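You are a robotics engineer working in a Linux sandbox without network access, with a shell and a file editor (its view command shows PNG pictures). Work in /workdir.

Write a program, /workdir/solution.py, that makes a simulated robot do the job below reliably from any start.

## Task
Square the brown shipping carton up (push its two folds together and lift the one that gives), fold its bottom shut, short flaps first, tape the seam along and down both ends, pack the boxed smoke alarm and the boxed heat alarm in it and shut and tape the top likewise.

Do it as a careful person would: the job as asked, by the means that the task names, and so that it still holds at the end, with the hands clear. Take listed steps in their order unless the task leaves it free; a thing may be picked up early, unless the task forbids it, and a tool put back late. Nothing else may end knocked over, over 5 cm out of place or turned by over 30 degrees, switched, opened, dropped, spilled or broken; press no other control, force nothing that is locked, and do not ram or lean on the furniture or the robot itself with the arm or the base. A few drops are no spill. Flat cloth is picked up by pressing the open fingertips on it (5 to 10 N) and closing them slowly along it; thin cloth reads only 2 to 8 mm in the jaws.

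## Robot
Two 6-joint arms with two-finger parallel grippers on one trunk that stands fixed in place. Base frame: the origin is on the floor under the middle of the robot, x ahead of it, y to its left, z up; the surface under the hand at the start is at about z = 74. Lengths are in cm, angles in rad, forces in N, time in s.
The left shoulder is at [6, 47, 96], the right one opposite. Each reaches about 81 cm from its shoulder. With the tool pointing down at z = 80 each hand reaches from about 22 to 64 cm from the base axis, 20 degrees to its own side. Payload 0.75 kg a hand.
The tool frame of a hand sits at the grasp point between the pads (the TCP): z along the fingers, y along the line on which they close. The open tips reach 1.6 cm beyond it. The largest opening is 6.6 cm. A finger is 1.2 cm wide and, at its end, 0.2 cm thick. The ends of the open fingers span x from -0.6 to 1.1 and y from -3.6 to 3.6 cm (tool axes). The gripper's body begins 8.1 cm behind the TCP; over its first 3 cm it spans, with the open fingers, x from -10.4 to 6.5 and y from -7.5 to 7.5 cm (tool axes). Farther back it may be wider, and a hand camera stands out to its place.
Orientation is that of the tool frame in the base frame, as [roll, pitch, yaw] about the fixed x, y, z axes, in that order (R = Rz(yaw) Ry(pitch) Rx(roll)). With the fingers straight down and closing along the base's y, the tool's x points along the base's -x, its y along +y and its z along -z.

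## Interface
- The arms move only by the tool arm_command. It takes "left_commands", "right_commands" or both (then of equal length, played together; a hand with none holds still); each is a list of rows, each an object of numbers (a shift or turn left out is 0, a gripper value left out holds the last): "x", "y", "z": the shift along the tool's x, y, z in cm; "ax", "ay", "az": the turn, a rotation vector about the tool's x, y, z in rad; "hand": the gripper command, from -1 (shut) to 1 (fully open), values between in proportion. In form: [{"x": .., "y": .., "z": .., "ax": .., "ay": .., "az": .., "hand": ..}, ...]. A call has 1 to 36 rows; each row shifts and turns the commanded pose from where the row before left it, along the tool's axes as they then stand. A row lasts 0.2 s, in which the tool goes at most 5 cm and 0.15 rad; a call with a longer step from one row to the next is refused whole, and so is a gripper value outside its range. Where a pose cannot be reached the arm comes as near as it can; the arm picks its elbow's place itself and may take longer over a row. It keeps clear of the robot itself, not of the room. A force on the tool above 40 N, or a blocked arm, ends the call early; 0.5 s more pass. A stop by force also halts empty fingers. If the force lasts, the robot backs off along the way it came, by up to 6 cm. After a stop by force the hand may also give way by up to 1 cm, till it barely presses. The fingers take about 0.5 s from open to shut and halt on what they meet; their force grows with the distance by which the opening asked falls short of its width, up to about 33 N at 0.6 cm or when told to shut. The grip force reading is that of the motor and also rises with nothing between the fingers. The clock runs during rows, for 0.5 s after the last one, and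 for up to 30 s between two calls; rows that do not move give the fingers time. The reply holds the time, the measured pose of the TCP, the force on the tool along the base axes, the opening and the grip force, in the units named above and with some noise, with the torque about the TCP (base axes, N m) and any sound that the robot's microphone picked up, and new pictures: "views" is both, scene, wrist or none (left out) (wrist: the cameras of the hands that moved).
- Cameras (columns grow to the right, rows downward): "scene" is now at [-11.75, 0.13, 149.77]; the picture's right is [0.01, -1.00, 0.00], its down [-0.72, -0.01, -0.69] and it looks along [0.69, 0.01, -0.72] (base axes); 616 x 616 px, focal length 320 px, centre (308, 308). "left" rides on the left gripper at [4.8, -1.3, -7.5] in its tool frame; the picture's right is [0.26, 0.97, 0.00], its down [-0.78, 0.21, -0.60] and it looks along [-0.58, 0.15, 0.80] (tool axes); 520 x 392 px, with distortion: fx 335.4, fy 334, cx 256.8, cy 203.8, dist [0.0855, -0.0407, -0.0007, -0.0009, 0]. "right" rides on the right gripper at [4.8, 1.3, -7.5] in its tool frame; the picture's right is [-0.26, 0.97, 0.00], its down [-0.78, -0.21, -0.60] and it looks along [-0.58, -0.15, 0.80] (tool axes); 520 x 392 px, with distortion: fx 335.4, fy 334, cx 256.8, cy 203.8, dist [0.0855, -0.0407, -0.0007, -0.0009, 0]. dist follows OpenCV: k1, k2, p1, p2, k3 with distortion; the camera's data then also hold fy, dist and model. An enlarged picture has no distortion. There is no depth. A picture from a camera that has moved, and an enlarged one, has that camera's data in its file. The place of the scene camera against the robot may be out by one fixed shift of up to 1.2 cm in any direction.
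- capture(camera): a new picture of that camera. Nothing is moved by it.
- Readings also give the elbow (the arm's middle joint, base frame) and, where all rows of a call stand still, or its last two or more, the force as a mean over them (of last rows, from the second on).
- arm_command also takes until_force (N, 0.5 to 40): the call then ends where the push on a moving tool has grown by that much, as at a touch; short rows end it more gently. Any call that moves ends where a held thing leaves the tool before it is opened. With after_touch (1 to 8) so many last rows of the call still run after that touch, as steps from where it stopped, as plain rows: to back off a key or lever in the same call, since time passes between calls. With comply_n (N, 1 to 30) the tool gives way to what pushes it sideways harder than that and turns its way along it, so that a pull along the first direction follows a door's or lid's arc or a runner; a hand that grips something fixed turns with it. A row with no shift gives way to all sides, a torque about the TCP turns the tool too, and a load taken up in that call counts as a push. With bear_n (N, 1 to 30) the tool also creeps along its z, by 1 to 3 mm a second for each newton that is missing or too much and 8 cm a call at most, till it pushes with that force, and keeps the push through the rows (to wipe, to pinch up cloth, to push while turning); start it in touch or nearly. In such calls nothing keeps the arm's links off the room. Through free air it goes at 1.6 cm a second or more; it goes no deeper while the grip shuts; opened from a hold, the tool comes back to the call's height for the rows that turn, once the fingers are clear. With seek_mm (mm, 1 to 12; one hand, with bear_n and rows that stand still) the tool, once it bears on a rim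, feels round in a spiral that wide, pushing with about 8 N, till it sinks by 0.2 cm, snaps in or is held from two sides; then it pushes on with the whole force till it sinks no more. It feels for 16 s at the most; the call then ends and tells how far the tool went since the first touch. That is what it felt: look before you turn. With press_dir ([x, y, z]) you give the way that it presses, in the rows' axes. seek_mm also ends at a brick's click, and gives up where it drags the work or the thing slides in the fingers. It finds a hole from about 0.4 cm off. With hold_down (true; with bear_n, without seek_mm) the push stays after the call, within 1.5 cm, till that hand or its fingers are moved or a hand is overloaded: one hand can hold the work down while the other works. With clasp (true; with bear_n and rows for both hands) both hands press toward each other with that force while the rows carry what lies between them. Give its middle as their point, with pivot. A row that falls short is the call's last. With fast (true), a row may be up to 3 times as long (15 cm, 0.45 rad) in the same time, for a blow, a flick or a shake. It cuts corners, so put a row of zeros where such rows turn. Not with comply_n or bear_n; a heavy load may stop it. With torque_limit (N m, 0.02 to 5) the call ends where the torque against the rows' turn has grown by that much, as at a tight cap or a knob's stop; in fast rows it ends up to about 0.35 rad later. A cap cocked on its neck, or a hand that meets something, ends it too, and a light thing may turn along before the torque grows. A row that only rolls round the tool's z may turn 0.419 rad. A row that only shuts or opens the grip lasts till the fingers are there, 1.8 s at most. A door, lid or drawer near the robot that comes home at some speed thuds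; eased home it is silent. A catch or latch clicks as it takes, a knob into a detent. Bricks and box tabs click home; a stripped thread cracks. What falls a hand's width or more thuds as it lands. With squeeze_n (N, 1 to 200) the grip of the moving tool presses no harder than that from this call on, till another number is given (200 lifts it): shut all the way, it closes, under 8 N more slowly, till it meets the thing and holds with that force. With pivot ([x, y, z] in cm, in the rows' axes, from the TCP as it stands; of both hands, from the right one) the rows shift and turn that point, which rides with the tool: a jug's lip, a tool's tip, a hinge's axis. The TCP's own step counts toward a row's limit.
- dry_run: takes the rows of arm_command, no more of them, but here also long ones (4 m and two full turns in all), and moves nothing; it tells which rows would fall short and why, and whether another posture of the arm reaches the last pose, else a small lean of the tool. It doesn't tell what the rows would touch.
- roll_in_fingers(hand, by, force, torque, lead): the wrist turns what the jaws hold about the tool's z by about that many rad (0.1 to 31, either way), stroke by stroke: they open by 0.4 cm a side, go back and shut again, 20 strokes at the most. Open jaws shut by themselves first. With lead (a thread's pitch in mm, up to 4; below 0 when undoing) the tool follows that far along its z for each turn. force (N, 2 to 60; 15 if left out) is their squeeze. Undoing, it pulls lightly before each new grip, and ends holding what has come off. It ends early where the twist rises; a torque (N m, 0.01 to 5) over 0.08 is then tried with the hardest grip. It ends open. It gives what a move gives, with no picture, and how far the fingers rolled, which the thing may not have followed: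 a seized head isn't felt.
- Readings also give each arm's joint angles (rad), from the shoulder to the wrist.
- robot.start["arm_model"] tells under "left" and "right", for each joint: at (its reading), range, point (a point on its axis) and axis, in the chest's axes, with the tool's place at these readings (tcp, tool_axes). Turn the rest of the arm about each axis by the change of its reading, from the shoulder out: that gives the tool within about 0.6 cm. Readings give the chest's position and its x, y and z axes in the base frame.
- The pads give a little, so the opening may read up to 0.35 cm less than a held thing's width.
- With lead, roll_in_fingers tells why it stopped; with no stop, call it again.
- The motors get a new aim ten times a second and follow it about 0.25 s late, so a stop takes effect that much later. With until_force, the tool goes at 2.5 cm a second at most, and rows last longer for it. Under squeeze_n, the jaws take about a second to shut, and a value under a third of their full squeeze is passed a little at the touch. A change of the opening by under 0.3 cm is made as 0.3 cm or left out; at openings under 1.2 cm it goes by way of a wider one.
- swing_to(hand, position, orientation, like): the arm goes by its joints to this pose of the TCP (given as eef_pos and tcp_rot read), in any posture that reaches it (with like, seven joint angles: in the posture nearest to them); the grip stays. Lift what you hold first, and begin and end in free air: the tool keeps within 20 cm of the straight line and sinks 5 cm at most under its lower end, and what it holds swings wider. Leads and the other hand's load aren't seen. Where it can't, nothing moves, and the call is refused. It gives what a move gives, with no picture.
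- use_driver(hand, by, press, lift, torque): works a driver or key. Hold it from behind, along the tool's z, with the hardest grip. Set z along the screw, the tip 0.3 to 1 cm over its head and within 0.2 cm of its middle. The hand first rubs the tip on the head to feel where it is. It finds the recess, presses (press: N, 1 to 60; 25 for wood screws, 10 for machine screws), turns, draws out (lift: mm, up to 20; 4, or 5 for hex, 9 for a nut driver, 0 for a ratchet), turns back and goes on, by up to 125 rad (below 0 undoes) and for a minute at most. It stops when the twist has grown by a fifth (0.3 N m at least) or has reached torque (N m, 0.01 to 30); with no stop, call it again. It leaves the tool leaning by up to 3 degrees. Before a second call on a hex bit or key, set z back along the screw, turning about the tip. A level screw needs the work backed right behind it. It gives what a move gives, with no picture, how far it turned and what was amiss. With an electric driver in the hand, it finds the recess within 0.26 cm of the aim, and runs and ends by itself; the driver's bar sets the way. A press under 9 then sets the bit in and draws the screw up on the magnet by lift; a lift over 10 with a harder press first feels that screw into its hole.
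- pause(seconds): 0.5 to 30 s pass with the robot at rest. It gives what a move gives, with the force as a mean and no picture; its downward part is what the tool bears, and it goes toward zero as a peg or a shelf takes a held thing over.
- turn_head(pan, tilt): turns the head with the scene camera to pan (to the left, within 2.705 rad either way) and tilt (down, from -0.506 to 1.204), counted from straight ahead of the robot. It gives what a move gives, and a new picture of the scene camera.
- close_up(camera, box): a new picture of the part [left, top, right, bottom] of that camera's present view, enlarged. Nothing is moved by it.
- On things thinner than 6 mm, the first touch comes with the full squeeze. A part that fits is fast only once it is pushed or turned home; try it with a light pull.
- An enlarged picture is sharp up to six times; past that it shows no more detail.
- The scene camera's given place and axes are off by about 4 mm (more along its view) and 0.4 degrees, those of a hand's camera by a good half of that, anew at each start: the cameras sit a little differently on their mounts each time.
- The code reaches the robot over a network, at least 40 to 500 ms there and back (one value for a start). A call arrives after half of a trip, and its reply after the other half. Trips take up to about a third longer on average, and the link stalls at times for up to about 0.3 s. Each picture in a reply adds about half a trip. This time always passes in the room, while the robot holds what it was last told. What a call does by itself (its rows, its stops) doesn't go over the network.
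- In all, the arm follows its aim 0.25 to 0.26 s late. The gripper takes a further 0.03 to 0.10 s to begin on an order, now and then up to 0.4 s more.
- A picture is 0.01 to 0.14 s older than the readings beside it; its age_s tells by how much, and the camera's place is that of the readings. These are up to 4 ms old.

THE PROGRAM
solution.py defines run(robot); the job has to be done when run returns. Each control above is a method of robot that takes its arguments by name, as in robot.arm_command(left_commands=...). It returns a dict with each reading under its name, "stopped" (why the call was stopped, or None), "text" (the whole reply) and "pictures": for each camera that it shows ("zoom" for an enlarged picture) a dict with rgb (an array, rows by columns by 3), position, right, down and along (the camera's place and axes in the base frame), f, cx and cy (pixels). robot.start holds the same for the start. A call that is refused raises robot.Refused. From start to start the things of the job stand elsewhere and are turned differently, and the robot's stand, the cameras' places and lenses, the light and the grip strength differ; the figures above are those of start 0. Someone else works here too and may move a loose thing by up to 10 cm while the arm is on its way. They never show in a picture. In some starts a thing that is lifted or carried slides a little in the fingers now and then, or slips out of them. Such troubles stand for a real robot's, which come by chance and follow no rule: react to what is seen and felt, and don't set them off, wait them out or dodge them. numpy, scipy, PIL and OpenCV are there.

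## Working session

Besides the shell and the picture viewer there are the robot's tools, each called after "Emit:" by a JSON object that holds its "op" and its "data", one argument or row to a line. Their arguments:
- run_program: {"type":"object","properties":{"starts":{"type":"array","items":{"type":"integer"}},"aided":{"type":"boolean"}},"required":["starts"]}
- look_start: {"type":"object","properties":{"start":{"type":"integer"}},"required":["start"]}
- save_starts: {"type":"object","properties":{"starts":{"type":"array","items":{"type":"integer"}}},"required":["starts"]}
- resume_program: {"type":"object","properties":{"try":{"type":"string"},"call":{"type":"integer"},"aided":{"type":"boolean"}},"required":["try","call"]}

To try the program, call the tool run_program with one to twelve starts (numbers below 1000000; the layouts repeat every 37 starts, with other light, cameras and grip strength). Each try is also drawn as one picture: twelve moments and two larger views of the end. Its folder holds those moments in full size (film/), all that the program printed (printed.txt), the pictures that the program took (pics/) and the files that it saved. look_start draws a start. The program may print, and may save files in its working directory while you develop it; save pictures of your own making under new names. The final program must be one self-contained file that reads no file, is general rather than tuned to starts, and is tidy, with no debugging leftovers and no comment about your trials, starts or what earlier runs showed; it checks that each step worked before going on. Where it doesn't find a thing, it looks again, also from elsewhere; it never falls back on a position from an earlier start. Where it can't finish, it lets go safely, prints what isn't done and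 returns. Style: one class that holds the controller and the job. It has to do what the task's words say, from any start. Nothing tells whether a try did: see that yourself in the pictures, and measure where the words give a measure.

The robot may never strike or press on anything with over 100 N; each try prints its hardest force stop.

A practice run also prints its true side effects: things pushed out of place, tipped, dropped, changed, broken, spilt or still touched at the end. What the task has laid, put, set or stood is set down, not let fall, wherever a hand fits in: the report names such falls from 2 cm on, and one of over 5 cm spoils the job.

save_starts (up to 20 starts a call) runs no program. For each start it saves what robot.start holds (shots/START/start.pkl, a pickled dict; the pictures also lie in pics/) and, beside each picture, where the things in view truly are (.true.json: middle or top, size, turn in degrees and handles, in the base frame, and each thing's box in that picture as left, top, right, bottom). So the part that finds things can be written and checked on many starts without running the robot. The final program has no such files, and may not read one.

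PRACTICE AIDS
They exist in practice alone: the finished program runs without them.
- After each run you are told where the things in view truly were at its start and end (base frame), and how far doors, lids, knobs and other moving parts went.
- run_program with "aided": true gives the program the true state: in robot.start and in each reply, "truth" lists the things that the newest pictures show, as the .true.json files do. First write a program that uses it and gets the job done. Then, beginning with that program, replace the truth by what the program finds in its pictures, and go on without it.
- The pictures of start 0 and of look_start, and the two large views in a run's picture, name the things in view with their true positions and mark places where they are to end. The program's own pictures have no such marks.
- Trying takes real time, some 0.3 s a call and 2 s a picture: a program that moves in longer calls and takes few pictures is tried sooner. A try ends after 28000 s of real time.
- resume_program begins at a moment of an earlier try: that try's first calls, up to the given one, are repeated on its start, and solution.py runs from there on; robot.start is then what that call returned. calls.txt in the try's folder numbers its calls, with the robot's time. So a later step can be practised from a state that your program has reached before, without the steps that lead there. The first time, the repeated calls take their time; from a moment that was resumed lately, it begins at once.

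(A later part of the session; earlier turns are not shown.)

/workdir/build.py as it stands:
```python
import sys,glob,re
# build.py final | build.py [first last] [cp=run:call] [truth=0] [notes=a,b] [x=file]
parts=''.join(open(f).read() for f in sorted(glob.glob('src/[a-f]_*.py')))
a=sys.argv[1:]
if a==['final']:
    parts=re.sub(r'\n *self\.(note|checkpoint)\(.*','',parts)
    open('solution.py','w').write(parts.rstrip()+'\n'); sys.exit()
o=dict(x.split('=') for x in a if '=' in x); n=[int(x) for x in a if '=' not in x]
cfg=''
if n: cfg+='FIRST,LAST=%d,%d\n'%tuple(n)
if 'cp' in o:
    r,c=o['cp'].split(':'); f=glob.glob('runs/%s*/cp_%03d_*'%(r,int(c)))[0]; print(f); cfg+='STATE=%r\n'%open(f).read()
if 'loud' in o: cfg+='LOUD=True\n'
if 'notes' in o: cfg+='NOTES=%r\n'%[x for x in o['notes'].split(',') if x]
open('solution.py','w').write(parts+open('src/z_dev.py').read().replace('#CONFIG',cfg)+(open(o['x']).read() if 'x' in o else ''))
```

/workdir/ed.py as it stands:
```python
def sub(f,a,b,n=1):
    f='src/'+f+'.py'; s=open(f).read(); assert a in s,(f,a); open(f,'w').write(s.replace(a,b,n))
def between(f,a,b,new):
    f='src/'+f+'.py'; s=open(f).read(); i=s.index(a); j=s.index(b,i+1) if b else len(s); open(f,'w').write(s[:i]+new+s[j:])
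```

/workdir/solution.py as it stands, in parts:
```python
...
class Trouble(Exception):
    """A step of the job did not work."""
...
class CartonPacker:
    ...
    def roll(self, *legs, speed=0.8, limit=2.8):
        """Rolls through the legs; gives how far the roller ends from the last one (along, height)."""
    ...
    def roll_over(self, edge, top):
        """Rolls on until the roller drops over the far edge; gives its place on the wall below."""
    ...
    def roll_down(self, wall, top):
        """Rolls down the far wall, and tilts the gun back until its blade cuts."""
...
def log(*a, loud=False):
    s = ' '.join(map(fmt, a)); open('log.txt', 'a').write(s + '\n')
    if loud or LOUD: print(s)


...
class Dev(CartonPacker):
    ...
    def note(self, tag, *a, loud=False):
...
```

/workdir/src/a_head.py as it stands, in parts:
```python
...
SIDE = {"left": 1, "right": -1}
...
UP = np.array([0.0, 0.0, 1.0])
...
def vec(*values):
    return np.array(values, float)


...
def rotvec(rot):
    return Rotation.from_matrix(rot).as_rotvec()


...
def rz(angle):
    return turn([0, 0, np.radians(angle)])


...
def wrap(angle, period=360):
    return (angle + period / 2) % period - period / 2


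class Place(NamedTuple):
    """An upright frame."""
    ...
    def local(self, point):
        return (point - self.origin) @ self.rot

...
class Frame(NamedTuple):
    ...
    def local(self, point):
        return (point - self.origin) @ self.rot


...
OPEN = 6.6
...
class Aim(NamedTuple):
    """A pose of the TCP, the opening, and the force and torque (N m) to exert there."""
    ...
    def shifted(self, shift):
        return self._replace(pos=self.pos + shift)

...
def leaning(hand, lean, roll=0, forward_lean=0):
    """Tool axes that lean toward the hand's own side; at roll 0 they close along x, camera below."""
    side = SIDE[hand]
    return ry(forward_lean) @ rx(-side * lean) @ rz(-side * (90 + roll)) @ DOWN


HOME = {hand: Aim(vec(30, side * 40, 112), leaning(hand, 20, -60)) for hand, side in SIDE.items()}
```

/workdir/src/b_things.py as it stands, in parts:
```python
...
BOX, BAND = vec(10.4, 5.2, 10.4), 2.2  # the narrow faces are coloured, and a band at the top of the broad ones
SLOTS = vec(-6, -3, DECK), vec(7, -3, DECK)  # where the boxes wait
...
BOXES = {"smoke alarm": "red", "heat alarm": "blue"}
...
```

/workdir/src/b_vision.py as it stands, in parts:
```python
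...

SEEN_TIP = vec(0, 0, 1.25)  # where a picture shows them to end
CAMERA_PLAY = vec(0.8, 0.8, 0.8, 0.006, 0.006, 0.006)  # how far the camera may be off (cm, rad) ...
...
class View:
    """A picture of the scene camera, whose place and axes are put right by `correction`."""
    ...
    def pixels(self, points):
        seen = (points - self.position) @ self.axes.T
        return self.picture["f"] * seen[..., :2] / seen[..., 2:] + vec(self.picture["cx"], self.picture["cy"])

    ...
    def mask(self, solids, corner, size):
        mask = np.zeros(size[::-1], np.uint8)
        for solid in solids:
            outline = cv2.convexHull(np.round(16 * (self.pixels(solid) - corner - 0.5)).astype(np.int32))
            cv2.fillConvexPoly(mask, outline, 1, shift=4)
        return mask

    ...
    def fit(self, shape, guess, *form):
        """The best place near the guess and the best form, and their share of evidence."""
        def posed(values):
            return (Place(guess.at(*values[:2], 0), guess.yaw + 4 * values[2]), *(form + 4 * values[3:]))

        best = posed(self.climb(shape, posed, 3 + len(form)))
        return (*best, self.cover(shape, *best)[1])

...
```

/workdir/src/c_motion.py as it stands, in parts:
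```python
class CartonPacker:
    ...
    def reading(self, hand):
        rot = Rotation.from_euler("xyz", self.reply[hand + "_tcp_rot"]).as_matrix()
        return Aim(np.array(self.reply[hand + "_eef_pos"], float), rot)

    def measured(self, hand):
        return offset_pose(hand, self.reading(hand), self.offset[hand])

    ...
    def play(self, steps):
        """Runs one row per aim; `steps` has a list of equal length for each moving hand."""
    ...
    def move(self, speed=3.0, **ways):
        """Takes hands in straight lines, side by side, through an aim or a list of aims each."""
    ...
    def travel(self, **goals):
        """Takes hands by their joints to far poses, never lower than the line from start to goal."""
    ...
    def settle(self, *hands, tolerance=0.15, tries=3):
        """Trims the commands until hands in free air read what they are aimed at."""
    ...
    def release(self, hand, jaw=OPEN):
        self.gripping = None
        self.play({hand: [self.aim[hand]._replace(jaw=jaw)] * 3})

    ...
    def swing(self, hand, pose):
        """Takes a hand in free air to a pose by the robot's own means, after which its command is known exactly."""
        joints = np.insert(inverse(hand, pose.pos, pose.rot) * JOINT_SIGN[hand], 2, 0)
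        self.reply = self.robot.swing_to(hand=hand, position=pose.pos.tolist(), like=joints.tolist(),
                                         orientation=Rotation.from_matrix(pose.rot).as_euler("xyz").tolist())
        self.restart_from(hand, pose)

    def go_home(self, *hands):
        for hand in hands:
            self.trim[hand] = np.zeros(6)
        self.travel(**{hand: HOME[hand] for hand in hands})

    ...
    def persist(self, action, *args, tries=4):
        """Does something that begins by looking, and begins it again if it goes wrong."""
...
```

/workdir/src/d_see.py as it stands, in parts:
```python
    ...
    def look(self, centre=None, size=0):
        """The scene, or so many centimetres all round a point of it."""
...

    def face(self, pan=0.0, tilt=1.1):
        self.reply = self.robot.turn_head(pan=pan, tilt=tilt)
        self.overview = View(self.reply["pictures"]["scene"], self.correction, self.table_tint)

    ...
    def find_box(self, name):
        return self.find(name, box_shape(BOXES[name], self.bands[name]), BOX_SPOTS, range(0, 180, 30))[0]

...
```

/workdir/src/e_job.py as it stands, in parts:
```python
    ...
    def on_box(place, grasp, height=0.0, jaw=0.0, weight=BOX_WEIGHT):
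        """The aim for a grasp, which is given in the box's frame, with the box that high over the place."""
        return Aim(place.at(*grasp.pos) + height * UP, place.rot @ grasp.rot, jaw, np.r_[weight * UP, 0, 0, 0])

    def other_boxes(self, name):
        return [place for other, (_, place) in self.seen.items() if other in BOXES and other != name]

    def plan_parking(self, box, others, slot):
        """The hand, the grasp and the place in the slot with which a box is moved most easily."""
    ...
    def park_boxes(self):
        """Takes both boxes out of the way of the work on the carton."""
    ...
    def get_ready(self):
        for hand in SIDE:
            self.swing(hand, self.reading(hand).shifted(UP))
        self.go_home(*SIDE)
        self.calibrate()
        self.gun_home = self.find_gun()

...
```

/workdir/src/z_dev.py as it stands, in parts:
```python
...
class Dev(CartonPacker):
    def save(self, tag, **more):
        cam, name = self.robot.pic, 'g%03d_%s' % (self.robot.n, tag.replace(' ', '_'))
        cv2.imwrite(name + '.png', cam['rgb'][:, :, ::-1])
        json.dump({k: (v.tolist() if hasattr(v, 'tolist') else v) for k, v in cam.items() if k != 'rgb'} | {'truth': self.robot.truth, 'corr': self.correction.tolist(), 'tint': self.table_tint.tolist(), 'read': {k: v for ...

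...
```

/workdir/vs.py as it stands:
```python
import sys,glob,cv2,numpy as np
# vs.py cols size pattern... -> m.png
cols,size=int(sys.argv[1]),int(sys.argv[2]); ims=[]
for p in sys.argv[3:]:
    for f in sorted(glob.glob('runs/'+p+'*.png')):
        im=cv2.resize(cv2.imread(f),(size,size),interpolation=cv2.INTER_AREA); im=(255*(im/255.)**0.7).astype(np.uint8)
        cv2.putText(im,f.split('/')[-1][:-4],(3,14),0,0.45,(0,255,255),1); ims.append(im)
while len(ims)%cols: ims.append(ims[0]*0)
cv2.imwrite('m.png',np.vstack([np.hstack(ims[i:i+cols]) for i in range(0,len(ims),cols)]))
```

View /workdir/m.png

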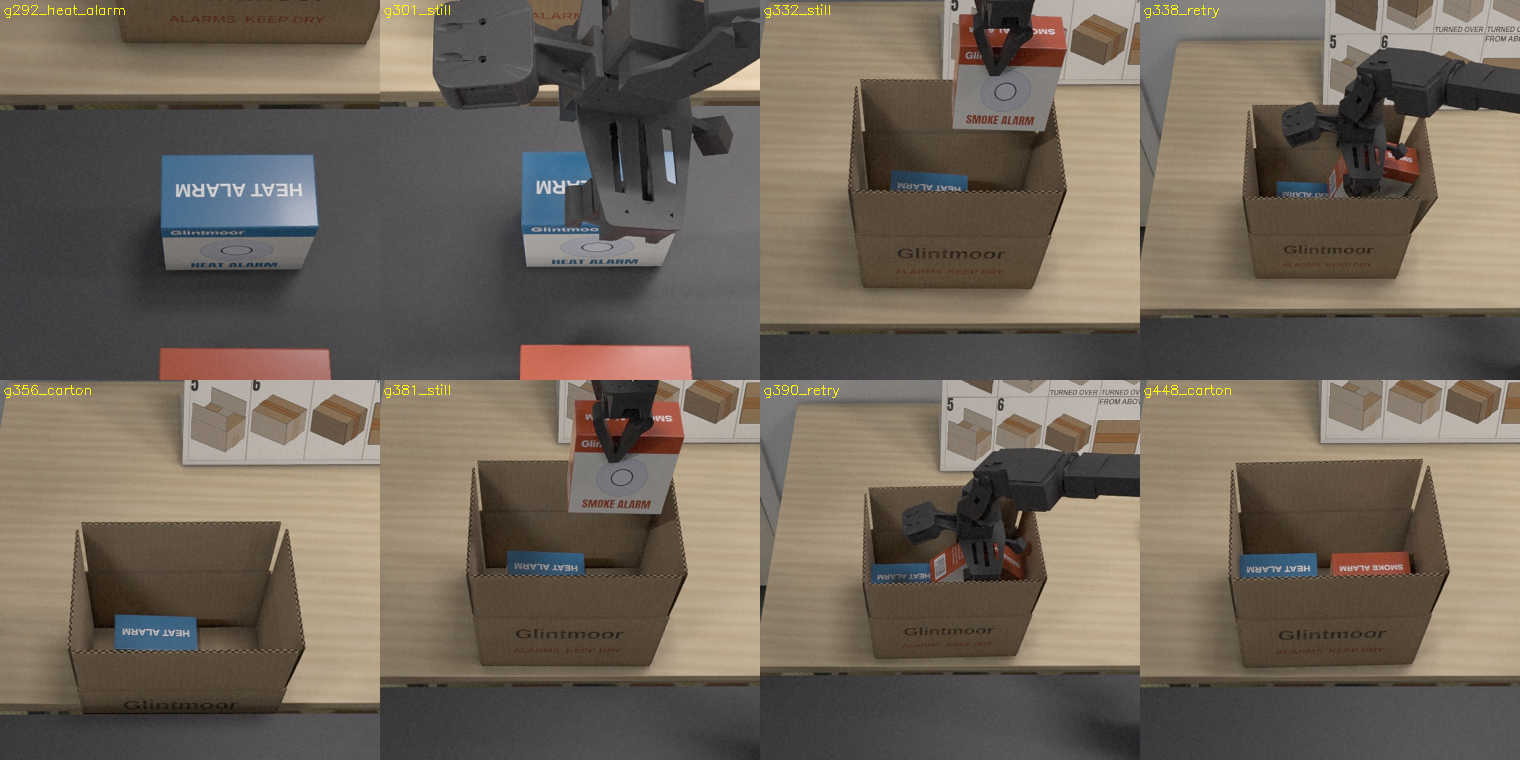

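```bash
cd /workdir && awk '/== .* 9 tap/{p=1} p' runs/116_start32/log.txt | grep -v 'q down' | cut -c1-130 | awk '$1<=530 || $1>=735 || /TEXT/'; awk '$1>=150 && $1<=170 || /TEXT/' runs/116_start35/log.txt | cut -c1-150; awk '$1>=105 && $1<=125' runs/116_start33/log.txt | cut -c1-150
```

```text
== 468 t=952 9 taping the top
469 seen carton (38.6 -4.7 86.4|4) 0.89 74.65  ERR 0.01 -0.24 -0.9 | (38.6 -4.4 80.5|5) wall - B - - - - T - 88 48 52
472 still (38.6 -4.7 86.4|4) (38.6 -4.7 86.4|4) 458.46 458.56 0.88  
474 slide moved [ 6.33 10.47 -1.79] [ -5.45 -10.93  -2.03]  
478 seen carton (38.3 -14.6 86.4|49) 0.84 62.68  ERR -0.07 -0.25 0.2 | (38.4 -14.3 80.5|49) wall - B - 90 - 90 T 87 88 48 52
481 still (38.3 -14.6 86.4|49) (38.3 -14.6 86.4|49) 380.52 381.15 0.71  
482 held shut [-0.08  7.29  0.67]  
483 seen carton (38.0 -14.3 86.4|48) 0.62 102.38  ERR -0.27 0.02 -0.2 | (38.3 -14.3 80.5|49) [29.1 -6.3 80.5] [ 32.6 -20.9  80.5] 
485 seen tape gun (42.6 -53.5 74.0|3) 0.92  ERR -1.02 0.05 0.0
492 still (42.6 -53.5 74.0|3) (42.6 -53.5 74.0|3) 150.94 151.13 0.88  
501 gun held [-5.07 -1.69  2.85] [ 0.   -4.54 -0.  ] 0.46  
506 roll [-13.4  -4.7  -5. ] [0.45 0.04 0.12] rip 
507 roll [-13.4  -1.5  -5. ] [-0.08  0.03 -0.29] rip 
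508 roll [-13.3   0.   -5. ] [-0.12 -0.01 -0.24] rip 
509 roll [-13.3   0.4  -5. ] [0.01 0.23 0.22] rip 
510 roll [-13.3   0.8  -5. ] [0.16 0.81 0.52]  
511 roll [-13.3   1.2  -5. ] [0.41 1.1  0.5 ]  
512 roll [-13.3   1.6  -5. ] [0.83 4.36 0.82]  
513 roll [-10.1   1.6  -5. ] [-0.12 -0.36 -0.25]  
514 roll [-2.9  1.3 -5. ] [ 0.06 -0.4  -0.01] rip, rip 
514 on top  
519 roll [ 9.1  1.3 35. ] [ 1.02 -0.56  0.79] rip, rip, rip, rip, rip, rip 
520 roll [10.9  2.1 50. ] [ 0.84 -0.22  0.32] rip 
521 roll [11.7  2.1 56. ] [ 0.8   0.72 -0.13]  
522 roll [12.2  2.1 56. ] [ 0.71  0.71 -0.64]  
523 roll [12.7  2.1 56. ] [ 0.73  0.47 -0.79]  
524 roll [13.2  2.1 56. ] [ 0.75  0.6  -0.81]  
525 roll [13.7  2.1 56. ] [ 0.66  0.63 -0.87]  
526 roll [14.2  2.1 56. ] [ 0.61  0.69 -0.82]  
527 roll [14.7  2.1 56. ] [ 0.58  0.7  -0.85]  
528 roll [15.2  2.1 56. ] [ 0.49  0.74 -0.86]  
529 retry tape the roller did not get to the end of the seam  | (38.2 -14.2 80.5|49) [29.1 -6.2 80.5] [ 32.6 -20.8  80.5] wall 90 
  TEXT 686 left hand out of reach, approached as far as the arm can: row 9 (row 9: the arm is stretched; short by 0.5 cm 
735 roll [-13.2   0.   -5. ] [ 0.18  0.01 -0.24] rip 
736 roll [-13.2   0.4  -5. ] [0.5  0.54 0.46] rip 
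737 roll [-13.2   0.8  -5. ] [0.73 1.21 0.72]  
738 roll [-13.2   1.2  -5. ] [1.11 4.13 0.69]  
739 roll [-10.    1.6  -5. ] [ 0.35  0.02 -0.21] rip 
740 roll [-2.8  1.4 -5. ] [ 0.04 -0.64  0.01] rip 
740 on top  
745 roll [ 9.2  1.4 35. ] [ 0.71 -0.97  0.63] rip, rip, rip, rip, rip 
746 roll [11.  2. 50.] [ 0.35 -0.6   0.24] rip 
747 roll [11.8  2.  56. ] [ 0.41 -0.63  0.38]  
748 roll [12.3  2.  56. ] [ 0.49 -0.7   0.39]  
749 roll [12.8  2.  56. ] [ 0.22  0.48 -0.97]  
750 roll [13.3  2.  56. ] [ 0.23  0.22 -1.1 ]  
750 far edge  
751 roll [12.8 -0.5 65. ] [ 0.94 -0.08  0.31] rip 
752 roll [12.7 -4.3 65. ] [0.9  0.02 0.51] rip 
753 roll [12.7 -4.8 56. ] [ 0.65 -0.13  0.67]  
754 roll [12.7 -4.8 48. ] [ 0.62 -0.09  0.4 ] snap 
755 roll [15.7  6.  30. ] [ 0.72 -0.98  0.32]  
775 seen carton (38.8 -15.3 86.4|49) 0.94 92.80  ERR -0.19 -0.22 0.1 | (39.0 -15.1 80.5|49) wall - B - - - 90 T 90 90 90 90
776 taped 1.00  
778 seen tape gun (42.6 -53.7 74.0|3) 0.92  ERR -0.94 -0.02 -0.0
== 778 t=1600 100 end
779 end  | (39.0 -15.1 80.5|49) wall - B - - - 90 T 90 90 90 90
150 q down [74.46  0.03 -2.37  7.2 ] [74.48  0.05  4.88 17.7 ]  
151 q down [74.45  0.22  1.55 11.2 ] [74.46  0.23 10.95 20.  ]  
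152 q down [74.45  0.42  5.26 15.1 ] [74.46  0.23 10.89 20.1 ]  
153 q approach -0.03  
155 q pushed 0.72 0.19 0.75 0.84  
157 swung [  3.02 -36.81  14.79]  
160 seen carton (38.4 -10.0 74.0|-0) 0.94 -1.28  ERR 1.56 -0.23 -1.2 |  [36.7  2.1 74.9] [ 37.  -18.4  75.2] wall 2 B 0 - 0 0 T 0 - -0 0
161 retry square_up the carton did not open  |  [36.7  2.1 74.9] [ 37.  -18.4  75.2] wall 2 B 0 - 0 0 T 0 - -0 0
  TEXT 162 stopped in row 2 (left hand): the force on the tool passed its limit at 41 N (the readings are from after the 
105 q approach -0.07  
107 q pushed 0.35 0.06 0.36 0.92  
109 swung [  0.09 -32.68  14.57]  
112 seen carton (37.3 -11.3 74.0|2) 0.92 3.45  ERR 1.93 0.06 -0.4 |  [35.   0.8 76.3] [ 35.6 -19.5  78.1] wall 12 B 0 0 0 0 T 0 - 0 0
113 retry square_up the carton did not open  |  [35.   0.8 76.3] [ 35.6 -19.5  78.1] wall 12 B 0 0 0 0 T 0 - 0 0
123 seen tape gun (41.9 -53.0 74.0|5) 0.90  ERR -0.51 0.80 -0.1
125 seen carton (37.3 -11.3 74.0|2) 0.93 3.46  ERR 1.88 0.06 -0.2 |  wall - B - 0 - 0 T - - - 0
```

```bash
cd /workdir && python3 - <<'E'
import glob,re,numpy as np
for f in sorted(glob.glob('runs/116_*/log.txt')+glob.glob('runs/106_*/log.txt')):
    rows=[]
    for l in open(f):
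        m=re.match(r'\d+ roll \[(.*?)\] \[(.*?)\]',l)
        if m:
            a,b=(np.array(g.split(),float) for g in m.groups())
            if a[2]==35: rows=[(a,b)]
            elif rows and a[2] in(50,56) and a[1]>0: rows.append((a,b))
        if 'far edge' in l or 'end of the seam' in l:
            print(f[5:16],'top %.1f'%rows[1][0][1],' '.join('%.1f:%.1f/%.1f'%(a[0],b[1],b[2]) for a,b in rows[1:7])); rows=[]
E
```

```text
106_start11 top 1.0 12.7:-0.5/0.1 13.5:-0.4/-0.0 14.0:0.0/-0.9 14.5:-0.0/-0.9 15.0:0.0/-1.0 15.5:0.1/-1.0
106_start11 top 1.9 11.3:-0.4/-0.1 12.1:-0.4/-0.1 12.6:-0.6/-0.1 13.1:-0.3/-0.2 13.6:0.9/-2.0
106_start11 top 2.0 10.9:-0.5/0.1 11.7:-0.3/0.1 12.2:-0.4/-0.0 12.7:1.2/-1.8
106_start17 top 1.5 11.7:-0.7/0.1 12.5:-0.6/0.2 13.0:0.7/-1.2
106_start17 top 1.5 11.1:-0.6/-0.3 11.9:-0.6/-0.4 12.4:-0.6/-0.4 12.9:0.5/-2.0
106_start18 top 1.5 12.1:-0.5/0.1 12.9:0.8/-1.6
106_start18 top 1.6 11.3:-0.2/0.1 12.1:0.8/-1.5
106_start19 top 1.8 11.5:-0.2/0.2 12.3:-0.3/0.2 12.8:1.1/-1.1 13.3:0.8/-1.2
106_start19 top 1.6 10.8:-0.7/0.1 11.6:-0.7/0.1 12.1:-0.8/0.1 12.6:0.2/-0.5 13.1:0.2/-1.5
106_start21 top 1.9 12.1:-0.3/-0.2 12.9:1.0/-1.7
106_start21 top 2.0 11.7:-0.8/-0.1 12.5:-0.8/-0.2 13.0:-0.5/-0.3 13.5:0.3/-1.7
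106_start22 top 1.9 12.0:-0.1/0.0 12.8:1.3/-1.5
106_start22 top 1.8 11.8:-0.2/0.0 12.6:1.1/-1.1
106_start23 top 1.8 11.3:-0.6/0.2 12.1:-0.4/0.3 12.6:0.9/-1.1 13.1:0.6/-1.3
106_start24 top 2.1 11.4:-0.1/0.1 12.2:1.1/-0.6 12.7:0.8/-1.2
106_start24 top 2.2 11.2:-0.2/0.2 12.0:1.0/-0.5 12.5:0.8/-1.2
116_start25 top 1.1 11.6:-1.0/-0.1 12.4:-0.9/-0.1 12.9:-0.9/-0.1 13.4:-0.8/-0.1 13.9:0.2/-1.7
116_start25 top 1.4 11.4:-0.6/-0.2 12.2:-0.6/-0.3 12.7:-0.8/-0.3 13.2:1.1/-2.3
116_start26 top 2.0 11.6:-0.2/0.2 12.4:1.1/-1.6
116_start26 top 2.0 11.4:1.3/-1.0 12.2:1.2/-1.6
116_start27 top 2.1 11.2:-0.5/0.3 12.0:-0.4/0.4 12.5:0.6/-1.1 13.0:0.5/-1.2
116_start27 top 1.9 10.7:-1.1/0.2 11.5:-1.0/0.3 12.0:-1.2/0.2 12.5:0.0/-0.5 13.0:0.0/-1.6
116_start28 top 1.8 11.2:-0.4/0.1 12.0:-0.2/0.2 12.5:0.9/-0.9 13.0:0.6/-1.1 13.5:0.7/-1.1 14.0:0.7/-1.1
116_start28 top 1.9 10.9:-0.6/-0.0 11.7:-0.5/-0.1 12.2:-0.5/-0.1 12.7:-0.5/-0.1 13.2:0.5/-1.3
116_start29 top 1.7 12.0:0.1/-0.0 12.8:1.3/-1.7
116_start29 top 1.8 11.2:1.5/-1.0 12.0:1.4/-1.5
116_start30 top 2.1 11.1:-0.5/0.4 11.9:0.4/-0.0 12.4:0.7/-1.2
116_start30 top 2.0 10.9:-0.5/0.2 11.7:-0.5/0.2 12.2:-0.0/-0.0 12.7:0.7/-1.5
116_start31 top 1.4 12.1:-0.1/-0.0 12.9:1.0/-1.4
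116_start31 top 1.3 11.7:-0.4/-0.1 12.5:0.8/-1.3
116_start32 top 2.1 11.5:-0.4/0.3 12.3:0.2/0.2 12.8:0.7/-1.1 13.3:0.6/-1.1 13.8:0.7/-1.1
116_start32 top 2.1 10.9:-0.2/0.3 11.7:0.7/-0.1 12.2:0.7/-0.6 12.7:0.5/-0.8 13.2:0.6/-0.8 13.7:0.6/-0.9
116_start32 top 2.2 11.0:-0.7/0.3 11.8:-0.6/0.5 12.3:0.1/-0.2 12.8:0.0/-0.4 13.3:-0.0/-0.6 13.8:-0.0/-0.6
116_start32 top 2.1 11.1:-0.5/0.3 11.9:-0.5/0.5 12.4:0.7/-0.8 12.9:0.3/-0.9 13.4:0.2/-0.9 13.9:0.3/-1.0
116_start32 top 2.0 11.0:-0.6/0.2 11.8:-0.6/0.4 12.3:-0.7/0.4 12.8:0.5/-1.0 13.3:0.2/-1.1
116_start33 top 1.9 11.2:-0.5/0.2 12.0:-0.5/0.3 12.5:-0.2/0.3 13.0:0.6/-1.3
116_start33 top 2.0 10.5:-1.8/0.0 11.3:-1.8/0.0 11.8:-1.9/-0.0 12.3:-1.8/0.0 12.8:-1.9/0.0 13.3:-1.9/0.0
116_start34 top 2.0 12.0:-0.2/0.1 12.8:0.1/0.2 13.3:0.9/-0.9 13.8:0.6/-1.1
116_start34 top 1.8 11.5:-0.7/0.1 12.3:-0.6/0.1 12.8:0.2/-0.2 13.3:0.5/-1.3
116_start35 top 1.7 11.7:-0.8/-0.2 12.5:-0.8/-0.3 13.0:-0.9/-0.3 13.5:-0.9/-0.4 14.0:0.9/-2.3
116_start35 top 1.8 11.5:-1.7/-0.0 12.3:-1.5/-0.1 12.8:-1.5/-0.1 13.3:-1.5/-0.2 13.8:-1.6/-0.2 14.3:0.1/-2.2
116_start36 top 1.8 11.9:0.0/-0.1 12.7:0.7/-0.5 13.2:0.8/-1.2
116_start36 top 1.6 11.5:0.0/-0.0 12.3:0.9/-1.2
```

```bash
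cd /workdir && python3 vs.py 4 380 116_start33/g112 116_start35/g160 116_start32/g529 116_start33/g529; grep -n 'seen carton' runs/116_start33/log.txt | head -4 | cut -c1-120; awk '/== .* 9 tap/{p=1} p' runs/116_start33/log.txt | grep -v 'q down' | cut -c1-150 | tail -42
```

```text
35:72 seen carton (39.3 -18.7 74.0|0) 0.94 -5.25  ERR 0.28 0.34 0.1 |  wall - B - - - 0 T - - - 0
44:91 seen carton (37.9 -12.4 74.0|2) 0.94 -4.31  ERR 0.15 0.34 0.8 |  wall - B - - - 0 T - - - -
56:112 seen carton (37.3 -11.3 74.0|2) 0.92 3.45  ERR 1.93 0.06 -0.4 |  [35.   0.8 76.3] [ 35.6 -19.5  78.1] wall 12 B 0
59:125 seen carton (37.3 -11.3 74.0|2) 0.93 3.46  ERR 1.88 0.06 -0.2 |  wall - B - 0 - 0 T - - - 0
431 seen tape gun (42.9 -52.8 74.0|2) 0.90  ERR -0.42 0.84 -0.5
437 still (42.9 -52.8 74.0|2) (43.0 -52.7 74.0|2) 146.83 147.33 0.86  
  TEXT 442 stopped in row 4 (right hand): the held thing left the tool; the commanded pose is now the measured one
443 retry tape a thing slipped out of the fingers  | (37.6 -14.5 80.5|49) wall 90 B 90 - 90 90 T 90 90 86 87
453 seen carton (37.5 -14.3 86.4|51) 0.83 66.18  ERR 0.04 0.20 0.9 | (37.5 -14.5 80.5|50) wall - B - - - 90 T 87 87 50 51
456 still (37.5 -14.3 86.4|51) (37.6 -14.2 86.4|51) 357.03 357.76 0.68  
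457 held shut [-0.24  7.53  0.74]  
458 seen carton (37.3 -13.9 86.4|50) 0.55 90.79  ERR -0.15 0.53 -0.0 | (37.5 -14.5 80.5|50) wall 90 B 90 - 90 90 T 89 89 85 84
460 seen tape gun (39.8 -56.2 74.0|-5) 0.90  ERR -0.31 0.84 0.9
466 still (39.8 -56.2 74.0|-5) (39.8 -56.0 74.0|-6) 143.16 143.87 0.83  
474 gun held [-5.31 -1.69  2.94] [ 0.   -5.13 -0.  ] 0.47  
480 roll [-13.4  -4.7  -5. ] [-0.05 -0.38 -0.1 ] rip 
481 roll [-13.8  -1.5  -5. ] [-0.16  0.04 -0.47] rip 
482 roll [-13.7   0.   -5. ] [-0.21  0.02 -0.34] rip 
483 roll [-13.7   0.4  -5. ] [-0.25 -0.01 -0.41]  
484 roll [-13.7   0.8  -5. ] [0.09 0.51 0.38] rip 
485 roll [-13.7   1.2  -5. ] [0.02 0.76 0.27]  
486 roll [-13.7   1.6  -5. ] [0.23 1.   0.38]  
487 roll [-13.7   2.   -5. ] [0.64 4.26 0.54]  
488 roll [-10.5   1.6  -5. ] [ 0.14 -0.23  0.06] rip 
489 roll [-3.3  1.6 -5. ] [-0.17 -0.04 -0.03] rip, rip 
489 on top  
494 roll [ 8.7  1.6 35. ] [-0.05 -1.99  0.35] rip, rip, rip, rip 
495 roll [10.5  2.  50. ] [-0.16 -1.81  0.  ] rip 
496 roll [11.3  2.  56. ] [-0.21 -1.76  0.04]  
497 roll [11.8  2.  56. ] [-0.17 -1.89 -0.  ]  
498 roll [12.3  2.  56. ] [-0.17 -1.76  0.02] rip 
499 roll [12.8  2.  56. ] [-0.21 -1.88  0.02]  
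500 roll [13.3  2.  56. ] [-0.08 -1.85  0.01]  
501 roll [13.8  2.  56. ] [-0.15 -1.81  0.02]  
502 roll [14.3  2.  56. ] [-0.34 -1.02 -0.42]  
503 roll [14.8  2.  56. ] [-0.6  -0.25 -2.3 ]  
503 far edge  
504 roll [13.8 -0.5 65. ] [-0.17 -1.05 -0.67] rip 
505 roll [12.8 -4.3 65. ] [-0.28 -0.89 -0.13] rip 
506 roll [11.9 -4.2 56. ] [-0.44 -0.31 -0.53] snap, rip 
507 roll [14.9  6.  30. ] [-0.22 -1.   -0.7 ] snap 
525 seen carton (39.1 -13.9 86.4|57) 0.94 90.55  ERR -0.05 0.27 0.6 | (39.1 -14.1 80.5|57) wall - B - - - 90 T 90 - 88 89
526 taped 1.00  
528 seen tape gun (43.5 -52.9 74.0|2) 0.90  ERR -0.41 0.74 -0.0
== 528 t=951 100 end
529 end  | (39.1 -14.1 80.5|57) wall - B - - - 90 T 90 - 88 89
```

View /workdir/m.png

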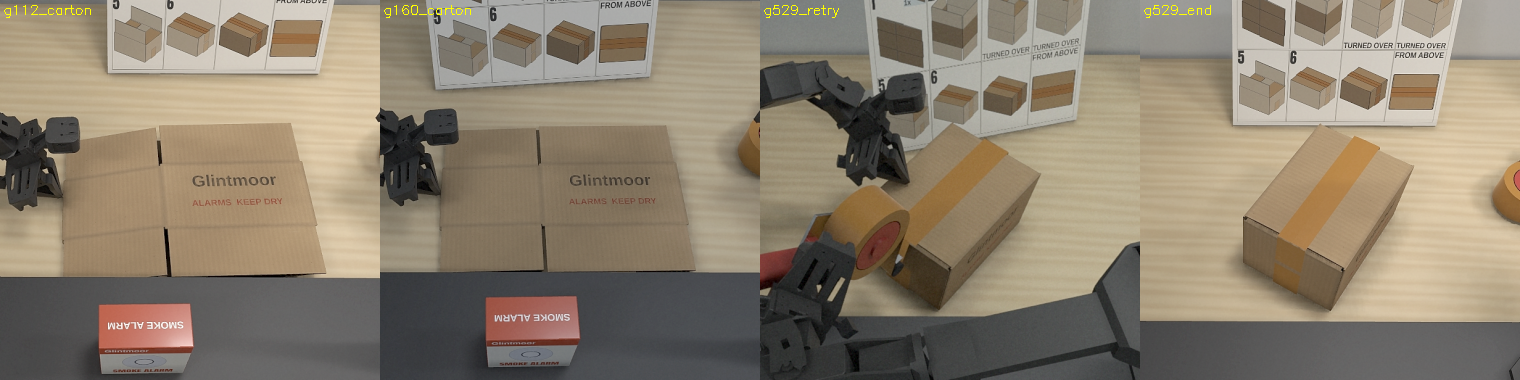

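```bash
cd /workdir
python3 - <<'E'
import sys; sys.path.insert(0,'/workdir')
from ed import *
between('e_job','    def roll_over(','    def roll_down(','''    def roll_over(self, edge, top):
        """Rolls on until the roller has dropped over the far edge; gives its place on the wall below."""
        levels = [0.0]
        for beyond in (-1.5, *np.arange(-0.7, 3, 0.5)):
            ahead, above = self.roll((edge + beyond, top, np.interp(beyond, [-1.5, -0.7], [50, 56]), (0, -8)), limit=4.5)
            if above < -1.1 or levels[-1] - 0.2 < above < max(levels) - 0.7:
                self.note("far edge")
                return edge + beyond + ahead - 0.75
            levels.append(above)
        raise Trouble("the roller did not get to the end of the seam")

''')
E
awk '$1>=277' runs/106_start23/log.txt | cut -c1-150 | head -40; wc -l runs/106_start23/calls.txt; ls -d runs/11[1-4]*; tail -12 runs/114_start23/solution.py 2>/dev/null| cut -c1-200
```

```text
== 0 t=0 0 getting ready
== 27 t=37 1 setting the boxes aside
== 69 t=95 2 squaring the carton up
  TEXT 122 stopped in row 10 (right hand): the held thing left the tool; the commanded pose is now the measured one
== 133 t=200 3 standing the carton bottom up
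== 148 t=234 4 folding the bottom shut
== 182 t=305 5 taping the bottom
== 253 t=444 6 turning the carton over
== 277 t=508 7 packing the alarms
278 seen carton (38.0 -4.8 86.4|3) 0.93 3.55  ERR 0.42 0.35 -0.0 | (37.6 -5.2 80.5|3) wall - B - - - - T 0 0 0 1
282 still (38.0 -4.8 86.4|3) (38.1 -5.0 86.4|3) 621.67 623.08 0.87  
284 pinched [0.27, 0.27]  
288 spread  
290 seen smoke alarm (-2.0 -0.4 83.3|91) 0.87  ERR 0.40 0.11 -0.3
292 seen heat alarm (9.0 -0.2 83.3|91) 0.83  ERR 0.36 0.21 0.3
293 seen carton (38.1 -4.4 86.4|3) 0.90 -0.61  ERR 0.37 0.34 0.4 | (37.8 -4.7 80.5|3) wall - B - - - - T 0 0 - -1
294 packed heat alarm 0  
296 seen heat alarm (9.0 -0.2 83.3|91) 0.83  ERR 0.36 0.21 0.2
302 still (9.0 -0.2 83.3|91) (9.0 -0.2 83.3|91) 29.27 29.27 0.37  
307 still (38.1 -4.4 86.4|3) (38.1 -4.3 86.4|3) 532.85 533.15 0.73  
310 over [37.91  1.25 95.59]  
317 seen carton (38.1 -4.4 86.4|3) 0.76 2.85  ERR 0.35 0.34 0.5 | (37.8 -4.7 80.5|3) wall - B - - - - T 0 0 - -1
318 packed heat alarm 25  
319 seen carton (38.1 -4.4 86.4|4) 0.77 3.86  ERR 0.36 0.32 0.7 | (37.8 -4.7 80.5|3) wall - B - - - - T 0 0 - -1
320 packed smoke alarm 0  
322 seen smoke alarm (-2.0 -0.4 83.3|91) 0.90  ERR 0.40 0.11 -0.3
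328 still (-2.0 -0.4 83.3|91) (-2.0 -0.4 83.3|91) 24.37 24.38 0.30  
  TEXT 331 stopped in row 7 (right hand): the held thing left the tool; the commanded pose is now the measured one
332 retry pack_box a thing slipped out of the fingers  | (37.8 -4.8 80.5|3) wall - B - - - - T 0 - - -1
337 seen carton (38.1 -4.4 86.4|3) 0.76 2.73  ERR 0.34 0.34 0.4 | (37.8 -4.7 80.5|3) wall - B - - - - T 0 0 -4 -1
338 packed smoke alarm 0  
340 seen smoke alarm (-5.8 -0.4 83.3|90) 0.40  ERR -3.07 0.61 0.2
346 still (-5.8 -0.4 83.3|90) (-5.8 -0.4 83.3|90) 10.50 10.62 0.13  
349 retry pack_box the right hand missed what it was to take  | (37.8 -4.8 80.5|3) [37.1  7.5 80.5] [29.1 -5.2 80.5] wall 90 B - - - 90 T 0 - - -1
354 seen carton (38.1 -4.4 86.4|4) 0.77 3.19  ERR 0.37 0.30 0.7 | (37.8 -4.7 80.5|3) wall - B - - - - T 0 0 -4 -1
355 packed smoke alarm 0  
357 seen smoke alarm (-5.8 -0.4 83.3|90) 0.41  ERR -3.06 0.60 0.0
362 still (-5.8 -0.4 83.3|90) (-5.8 -0.4 83.3|90) 10.55 10.68 0.13  
365 retry pack_box the right hand missed what it was to take  | (37.8 -4.8 80.5|3) [37.1  7.5 80.5] [29.1 -5.2 80.5] wall 90 B - - - 90 T 0 - - -1
370 seen carton (38.1 -4.4 86.4|4) 0.77 3.43  ERR 0.38 0.31 0.8 | (37.8 -4.7 80.5|3) wall - B - - - - T 0 0 -4 -1
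381 runs/106_start23/calls.txt
runs/111_start23
runs/112_start23
runs/113_start23
runs/114_start25
runs/114_start26
runs/114_start27
runs/114_start28
```

```bash
cd /workdir && cat > x.py <<'E'
def custom(job):
    job.robot.n = 336
    job.astray = 'smoke alarm'
    for h in SIDE: job.swing(h, HOME[h])
    job.persist(job.pack_box, 'smoke alarm', -5.7, Aim(vec(1.7, 0, BOX[2] - 1.5), rz(-90) @ leaning("right", 0)))
    job.note('end', loud=True)
E
python3 build.py cp=106_start23:277 x=x.py notes=x
```

```text
runs/106_start23/cp_277_7_packing_the_alarms.b64
```

Emit:
{"op": "resume_program", "data": {
  "try": "106_start23",
  "call": 336,
  "aided": true
}}

```text
start 23: the program ran to its end; ended at 652 s after 52 calls; force stops 0; side effects: none; picture: runs/117_start23/film.png
truly, at the start (base frame, cm): boxed smoke alarm middle [34.6, 9.2, 79.2], turned 108.0 degrees; brown shipping carton inside top [34.7, -17.2, 82.8], turned -73.0 degrees; boxed heat alarm middle [55.4, 6.4, 79.2], turned -167.0 degrees; brown shipping carton left wall middle [39.2, -12.2, 74.9], turned to 2.0 degrees (shut 90.0, open 0.0); brown shipping carton left bottom flap middle [29.4, -15.2, 74.9], turned to 0.0 degrees (shut 90.0, open 0.0); brown shipping carton front bottom flap middle [30.0, -18.7, 74.2], turned to 0.0 degrees (shut 90.0, open 0.0); brown shipping carton back wall middle [45.2, -31.8, 75.2], turned to 178.0 degrees (shut 90.0, open 0.0); brown shipping carton left top flap middle [48.9, -9.2, 74.9], turned to 0.0 degrees (shut 90.0, open 0.0); brown shipping carton back bottom flap middle [35.0, -34.9, 75.2], turned to 0.0 degrees (shut 90.0, open 0.0); brown shipping carton front top flap middle [50.3, -12.4, 74.2], turned to 0.0 degrees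 (shut 90.0, open 0.0); brown shipping carton back top flap middle [55.3, -28.7, 75.2], turned to 0.0 degrees (shut 90.0, open 0.0); carton leaflet middle [73.7, -15.4, 87.3], turned -91.0 degrees
truly, at the end (base frame, cm): brown shipping carton middle [46.4, -4.3, 80.5], turned -87.0 degrees; boxed smoke alarm middle [38.3, -10.4, 79.9], turned 92.0 degrees; boxed heat alarm middle [37.6, 0.8, 79.9], turned 93.0 degrees; brown shipping carton right top flap middle [38.4, -16.9, 90.7], turned to 0.0 degrees (shut 90.0, open 0.0); brown shipping carton left top flap middle [37.1, 7.5, 90.7], turned to 0.0 degrees (shut 90.0, open 0.0); brown shipping carton right wall middle [38.4, -16.9, 80.5], turned to 89.9 degrees (shut 90.0, open 0.0); brown shipping carton back top flap middle [29.0, -5.2, 91.1], turned to -1.2 degrees (shut 90.0, open 0.0); red tape gun middle [42.9, -63.6, 76.9], turned 2.0 degrees; brown shipping carton front top flap middle [46.7, -4.2, 91.1], turned to -4.3 degrees (shut 90.0, open 0.0)
truly, parts that move: brown shipping carton left wall turns from 90 (shut) to 0 (open) degrees: 2 at the start, 2 to 89.9 on the way, 89.9 at the end; brown shipping carton left bottom flap turns from 90 (shut) to 0 (open) degrees: 0 at the start, 0 to 0 on the way, 0 at the end; brown shipping carton front bottom flap turns from 90 (shut) to 0 (open) degrees: 0 at the start, 0 to 0 on the way, 0 at the end; brown shipping carton back wall turns from 90 (shut) to 0 (open) degrees: 178 at the start, 90.1 to 178 on the way, 90.1 at the end; brown shipping carton left top flap turns from 90 (shut) to 0 (open) degrees: 0 at the start, 0 to 0 on the way, 0 at the end; brown shipping carton back bottom flap turns from 90 (shut) to 0 (open) degrees: 0 at the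 start, 0 to 90 on the way, 90 at the end; brown shipping carton front top flap turns from 90 (shut) to 0 (open) degrees: 0 at the start, -4.3 to 0 on the way, -4.3 at the end; brown shipping carton back top flap turns from 90 (shut) to 0 (open) degrees: 0 at the start, -1.2 to 0 on the way, -1.2 at the end
345 fallen smoke alarm (-2.4 -0.9 83.3|90) 0.81 0.41  
358 fallen smoke alarm (6.5 -0.9 83.3|90) -0.42 0.89  
388 end  | (37.8 -4.7 80.5|3) wall - B - - - - T 0 0 -4 -1
```

```bash
cd /workdir && python3 - <<'E'
import sys; sys.path.insert(0,'/workdir')
from ed import *
sub('d_see','    def face(self','''    def look_from(self, hand):
        """What the camera of a hand at rest shows."""
        picture = self.robot.close_up(camera=hand, box=HAND_VIEW)["pictures"]["zoom"]
        read, pose = self.reading(hand), self.measured(hand)
        rot = pose.rot @ read.rot.T
        shift = pose.pos + rot @ (picture["position"] - read.pos) - picture["position"]
        return View(picture, np.r_[shift, rotvec(rot)], self.table_tint)

    def face(self''')
sub('b_vision','SEEN_TIP = ','HAND_VIEW = [0, 0, 520, 392]  # all of a hand camera\'s picture\nSEEN_TIP = ')
sub('b_vision','''            outline = cv2.convexHull(np.round(16 * (self.pixels(solid) - corner - 0.5)).astype(np.int32))
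''','''            pixels = np.clip(self.pixels(solid) - corner - 0.5, -1e4, 1e4)
            outline = cv2.convexHull(np.round(16 * pixels).astype(np.int32))
''')
E
cat > x.py <<'E'
def custom(job):
    job.get_ready()
    def tb(name):
        job.look(job.seen[name][1].origin, 16); t = job.robot.T.get('boxed ' + name); return Place(vec(*t['centre']), t['yaw']) if t else None
    def hover(name, box, hand, grasp):
        aim = job.on_box(box, grasp, 0, OPEN, 0)
        t0 = tb(name)
        job.travel(**{hand: aim.shifted(9 * UP)})
        for h in (9, 6):
            job.move(**{hand: aim.shifted(h * UP)}); job.settle(hand)
            v = job.look_from(hand); job.save('wrist %s %d' % (name, h), place=[*box.origin, box.yaw], wcorr=[*(v.position - v.picture['position']), *rotvec(v.axes @ np.linalg.inv(np.array([v.picture[a] for a in ("right", "down", "along")])))], pos=v.position.tolist(), axes=v.axes.tolist())
            p, share = v.fit(job.seen[name][0], box)
            log(hand, name, h, box.local(p.origin), p.yaw - box.yaw, share, loud=True)
        job.move(1.0, **{hand: aim}); job.play({hand: [aim._replace(jaw=0)] * 2}); job.release(hand); job.move(**{hand: aim.shifted(9 * UP)}); job.go_home(hand)
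        t1 = tb(name)
        if t0 and t1: log('   moved', box.rot.T @ (t0.origin - t1.origin), wrap(t0.yaw - t1.yaw), loud=True)
    boxes = {n: job.find_box(n) for n in BOXES}
    for n in sorted(boxes, key=lambda n: boxes[n].origin[0])[:1]:
        hand, grasp, place = job.plan_parking(boxes[n], job.other_boxes(n), SLOTS[0]); hover(n, boxes[n], hand, grasp)
    job.park_boxes()
    first, second = sorted(BOXES, key=lambda name: -job.find_box(name).origin[0])
    for n, g in ((first, Aim(vec(0, 0, BOX[2] - 1.5), rz(-90) @ leaning("right", 20))), (second, Aim(vec(1.7, 0, BOX[2] - 1.5), rz(-90) @ leaning("right", 0)))):
        b = job.seen[n][1]; hover(n, Place(b.origin, wrap(b.yaw - 90, 180) + 90), 'right', g)
E
python3 build.py x=x.py notes=x
```

```text
(no output)
```

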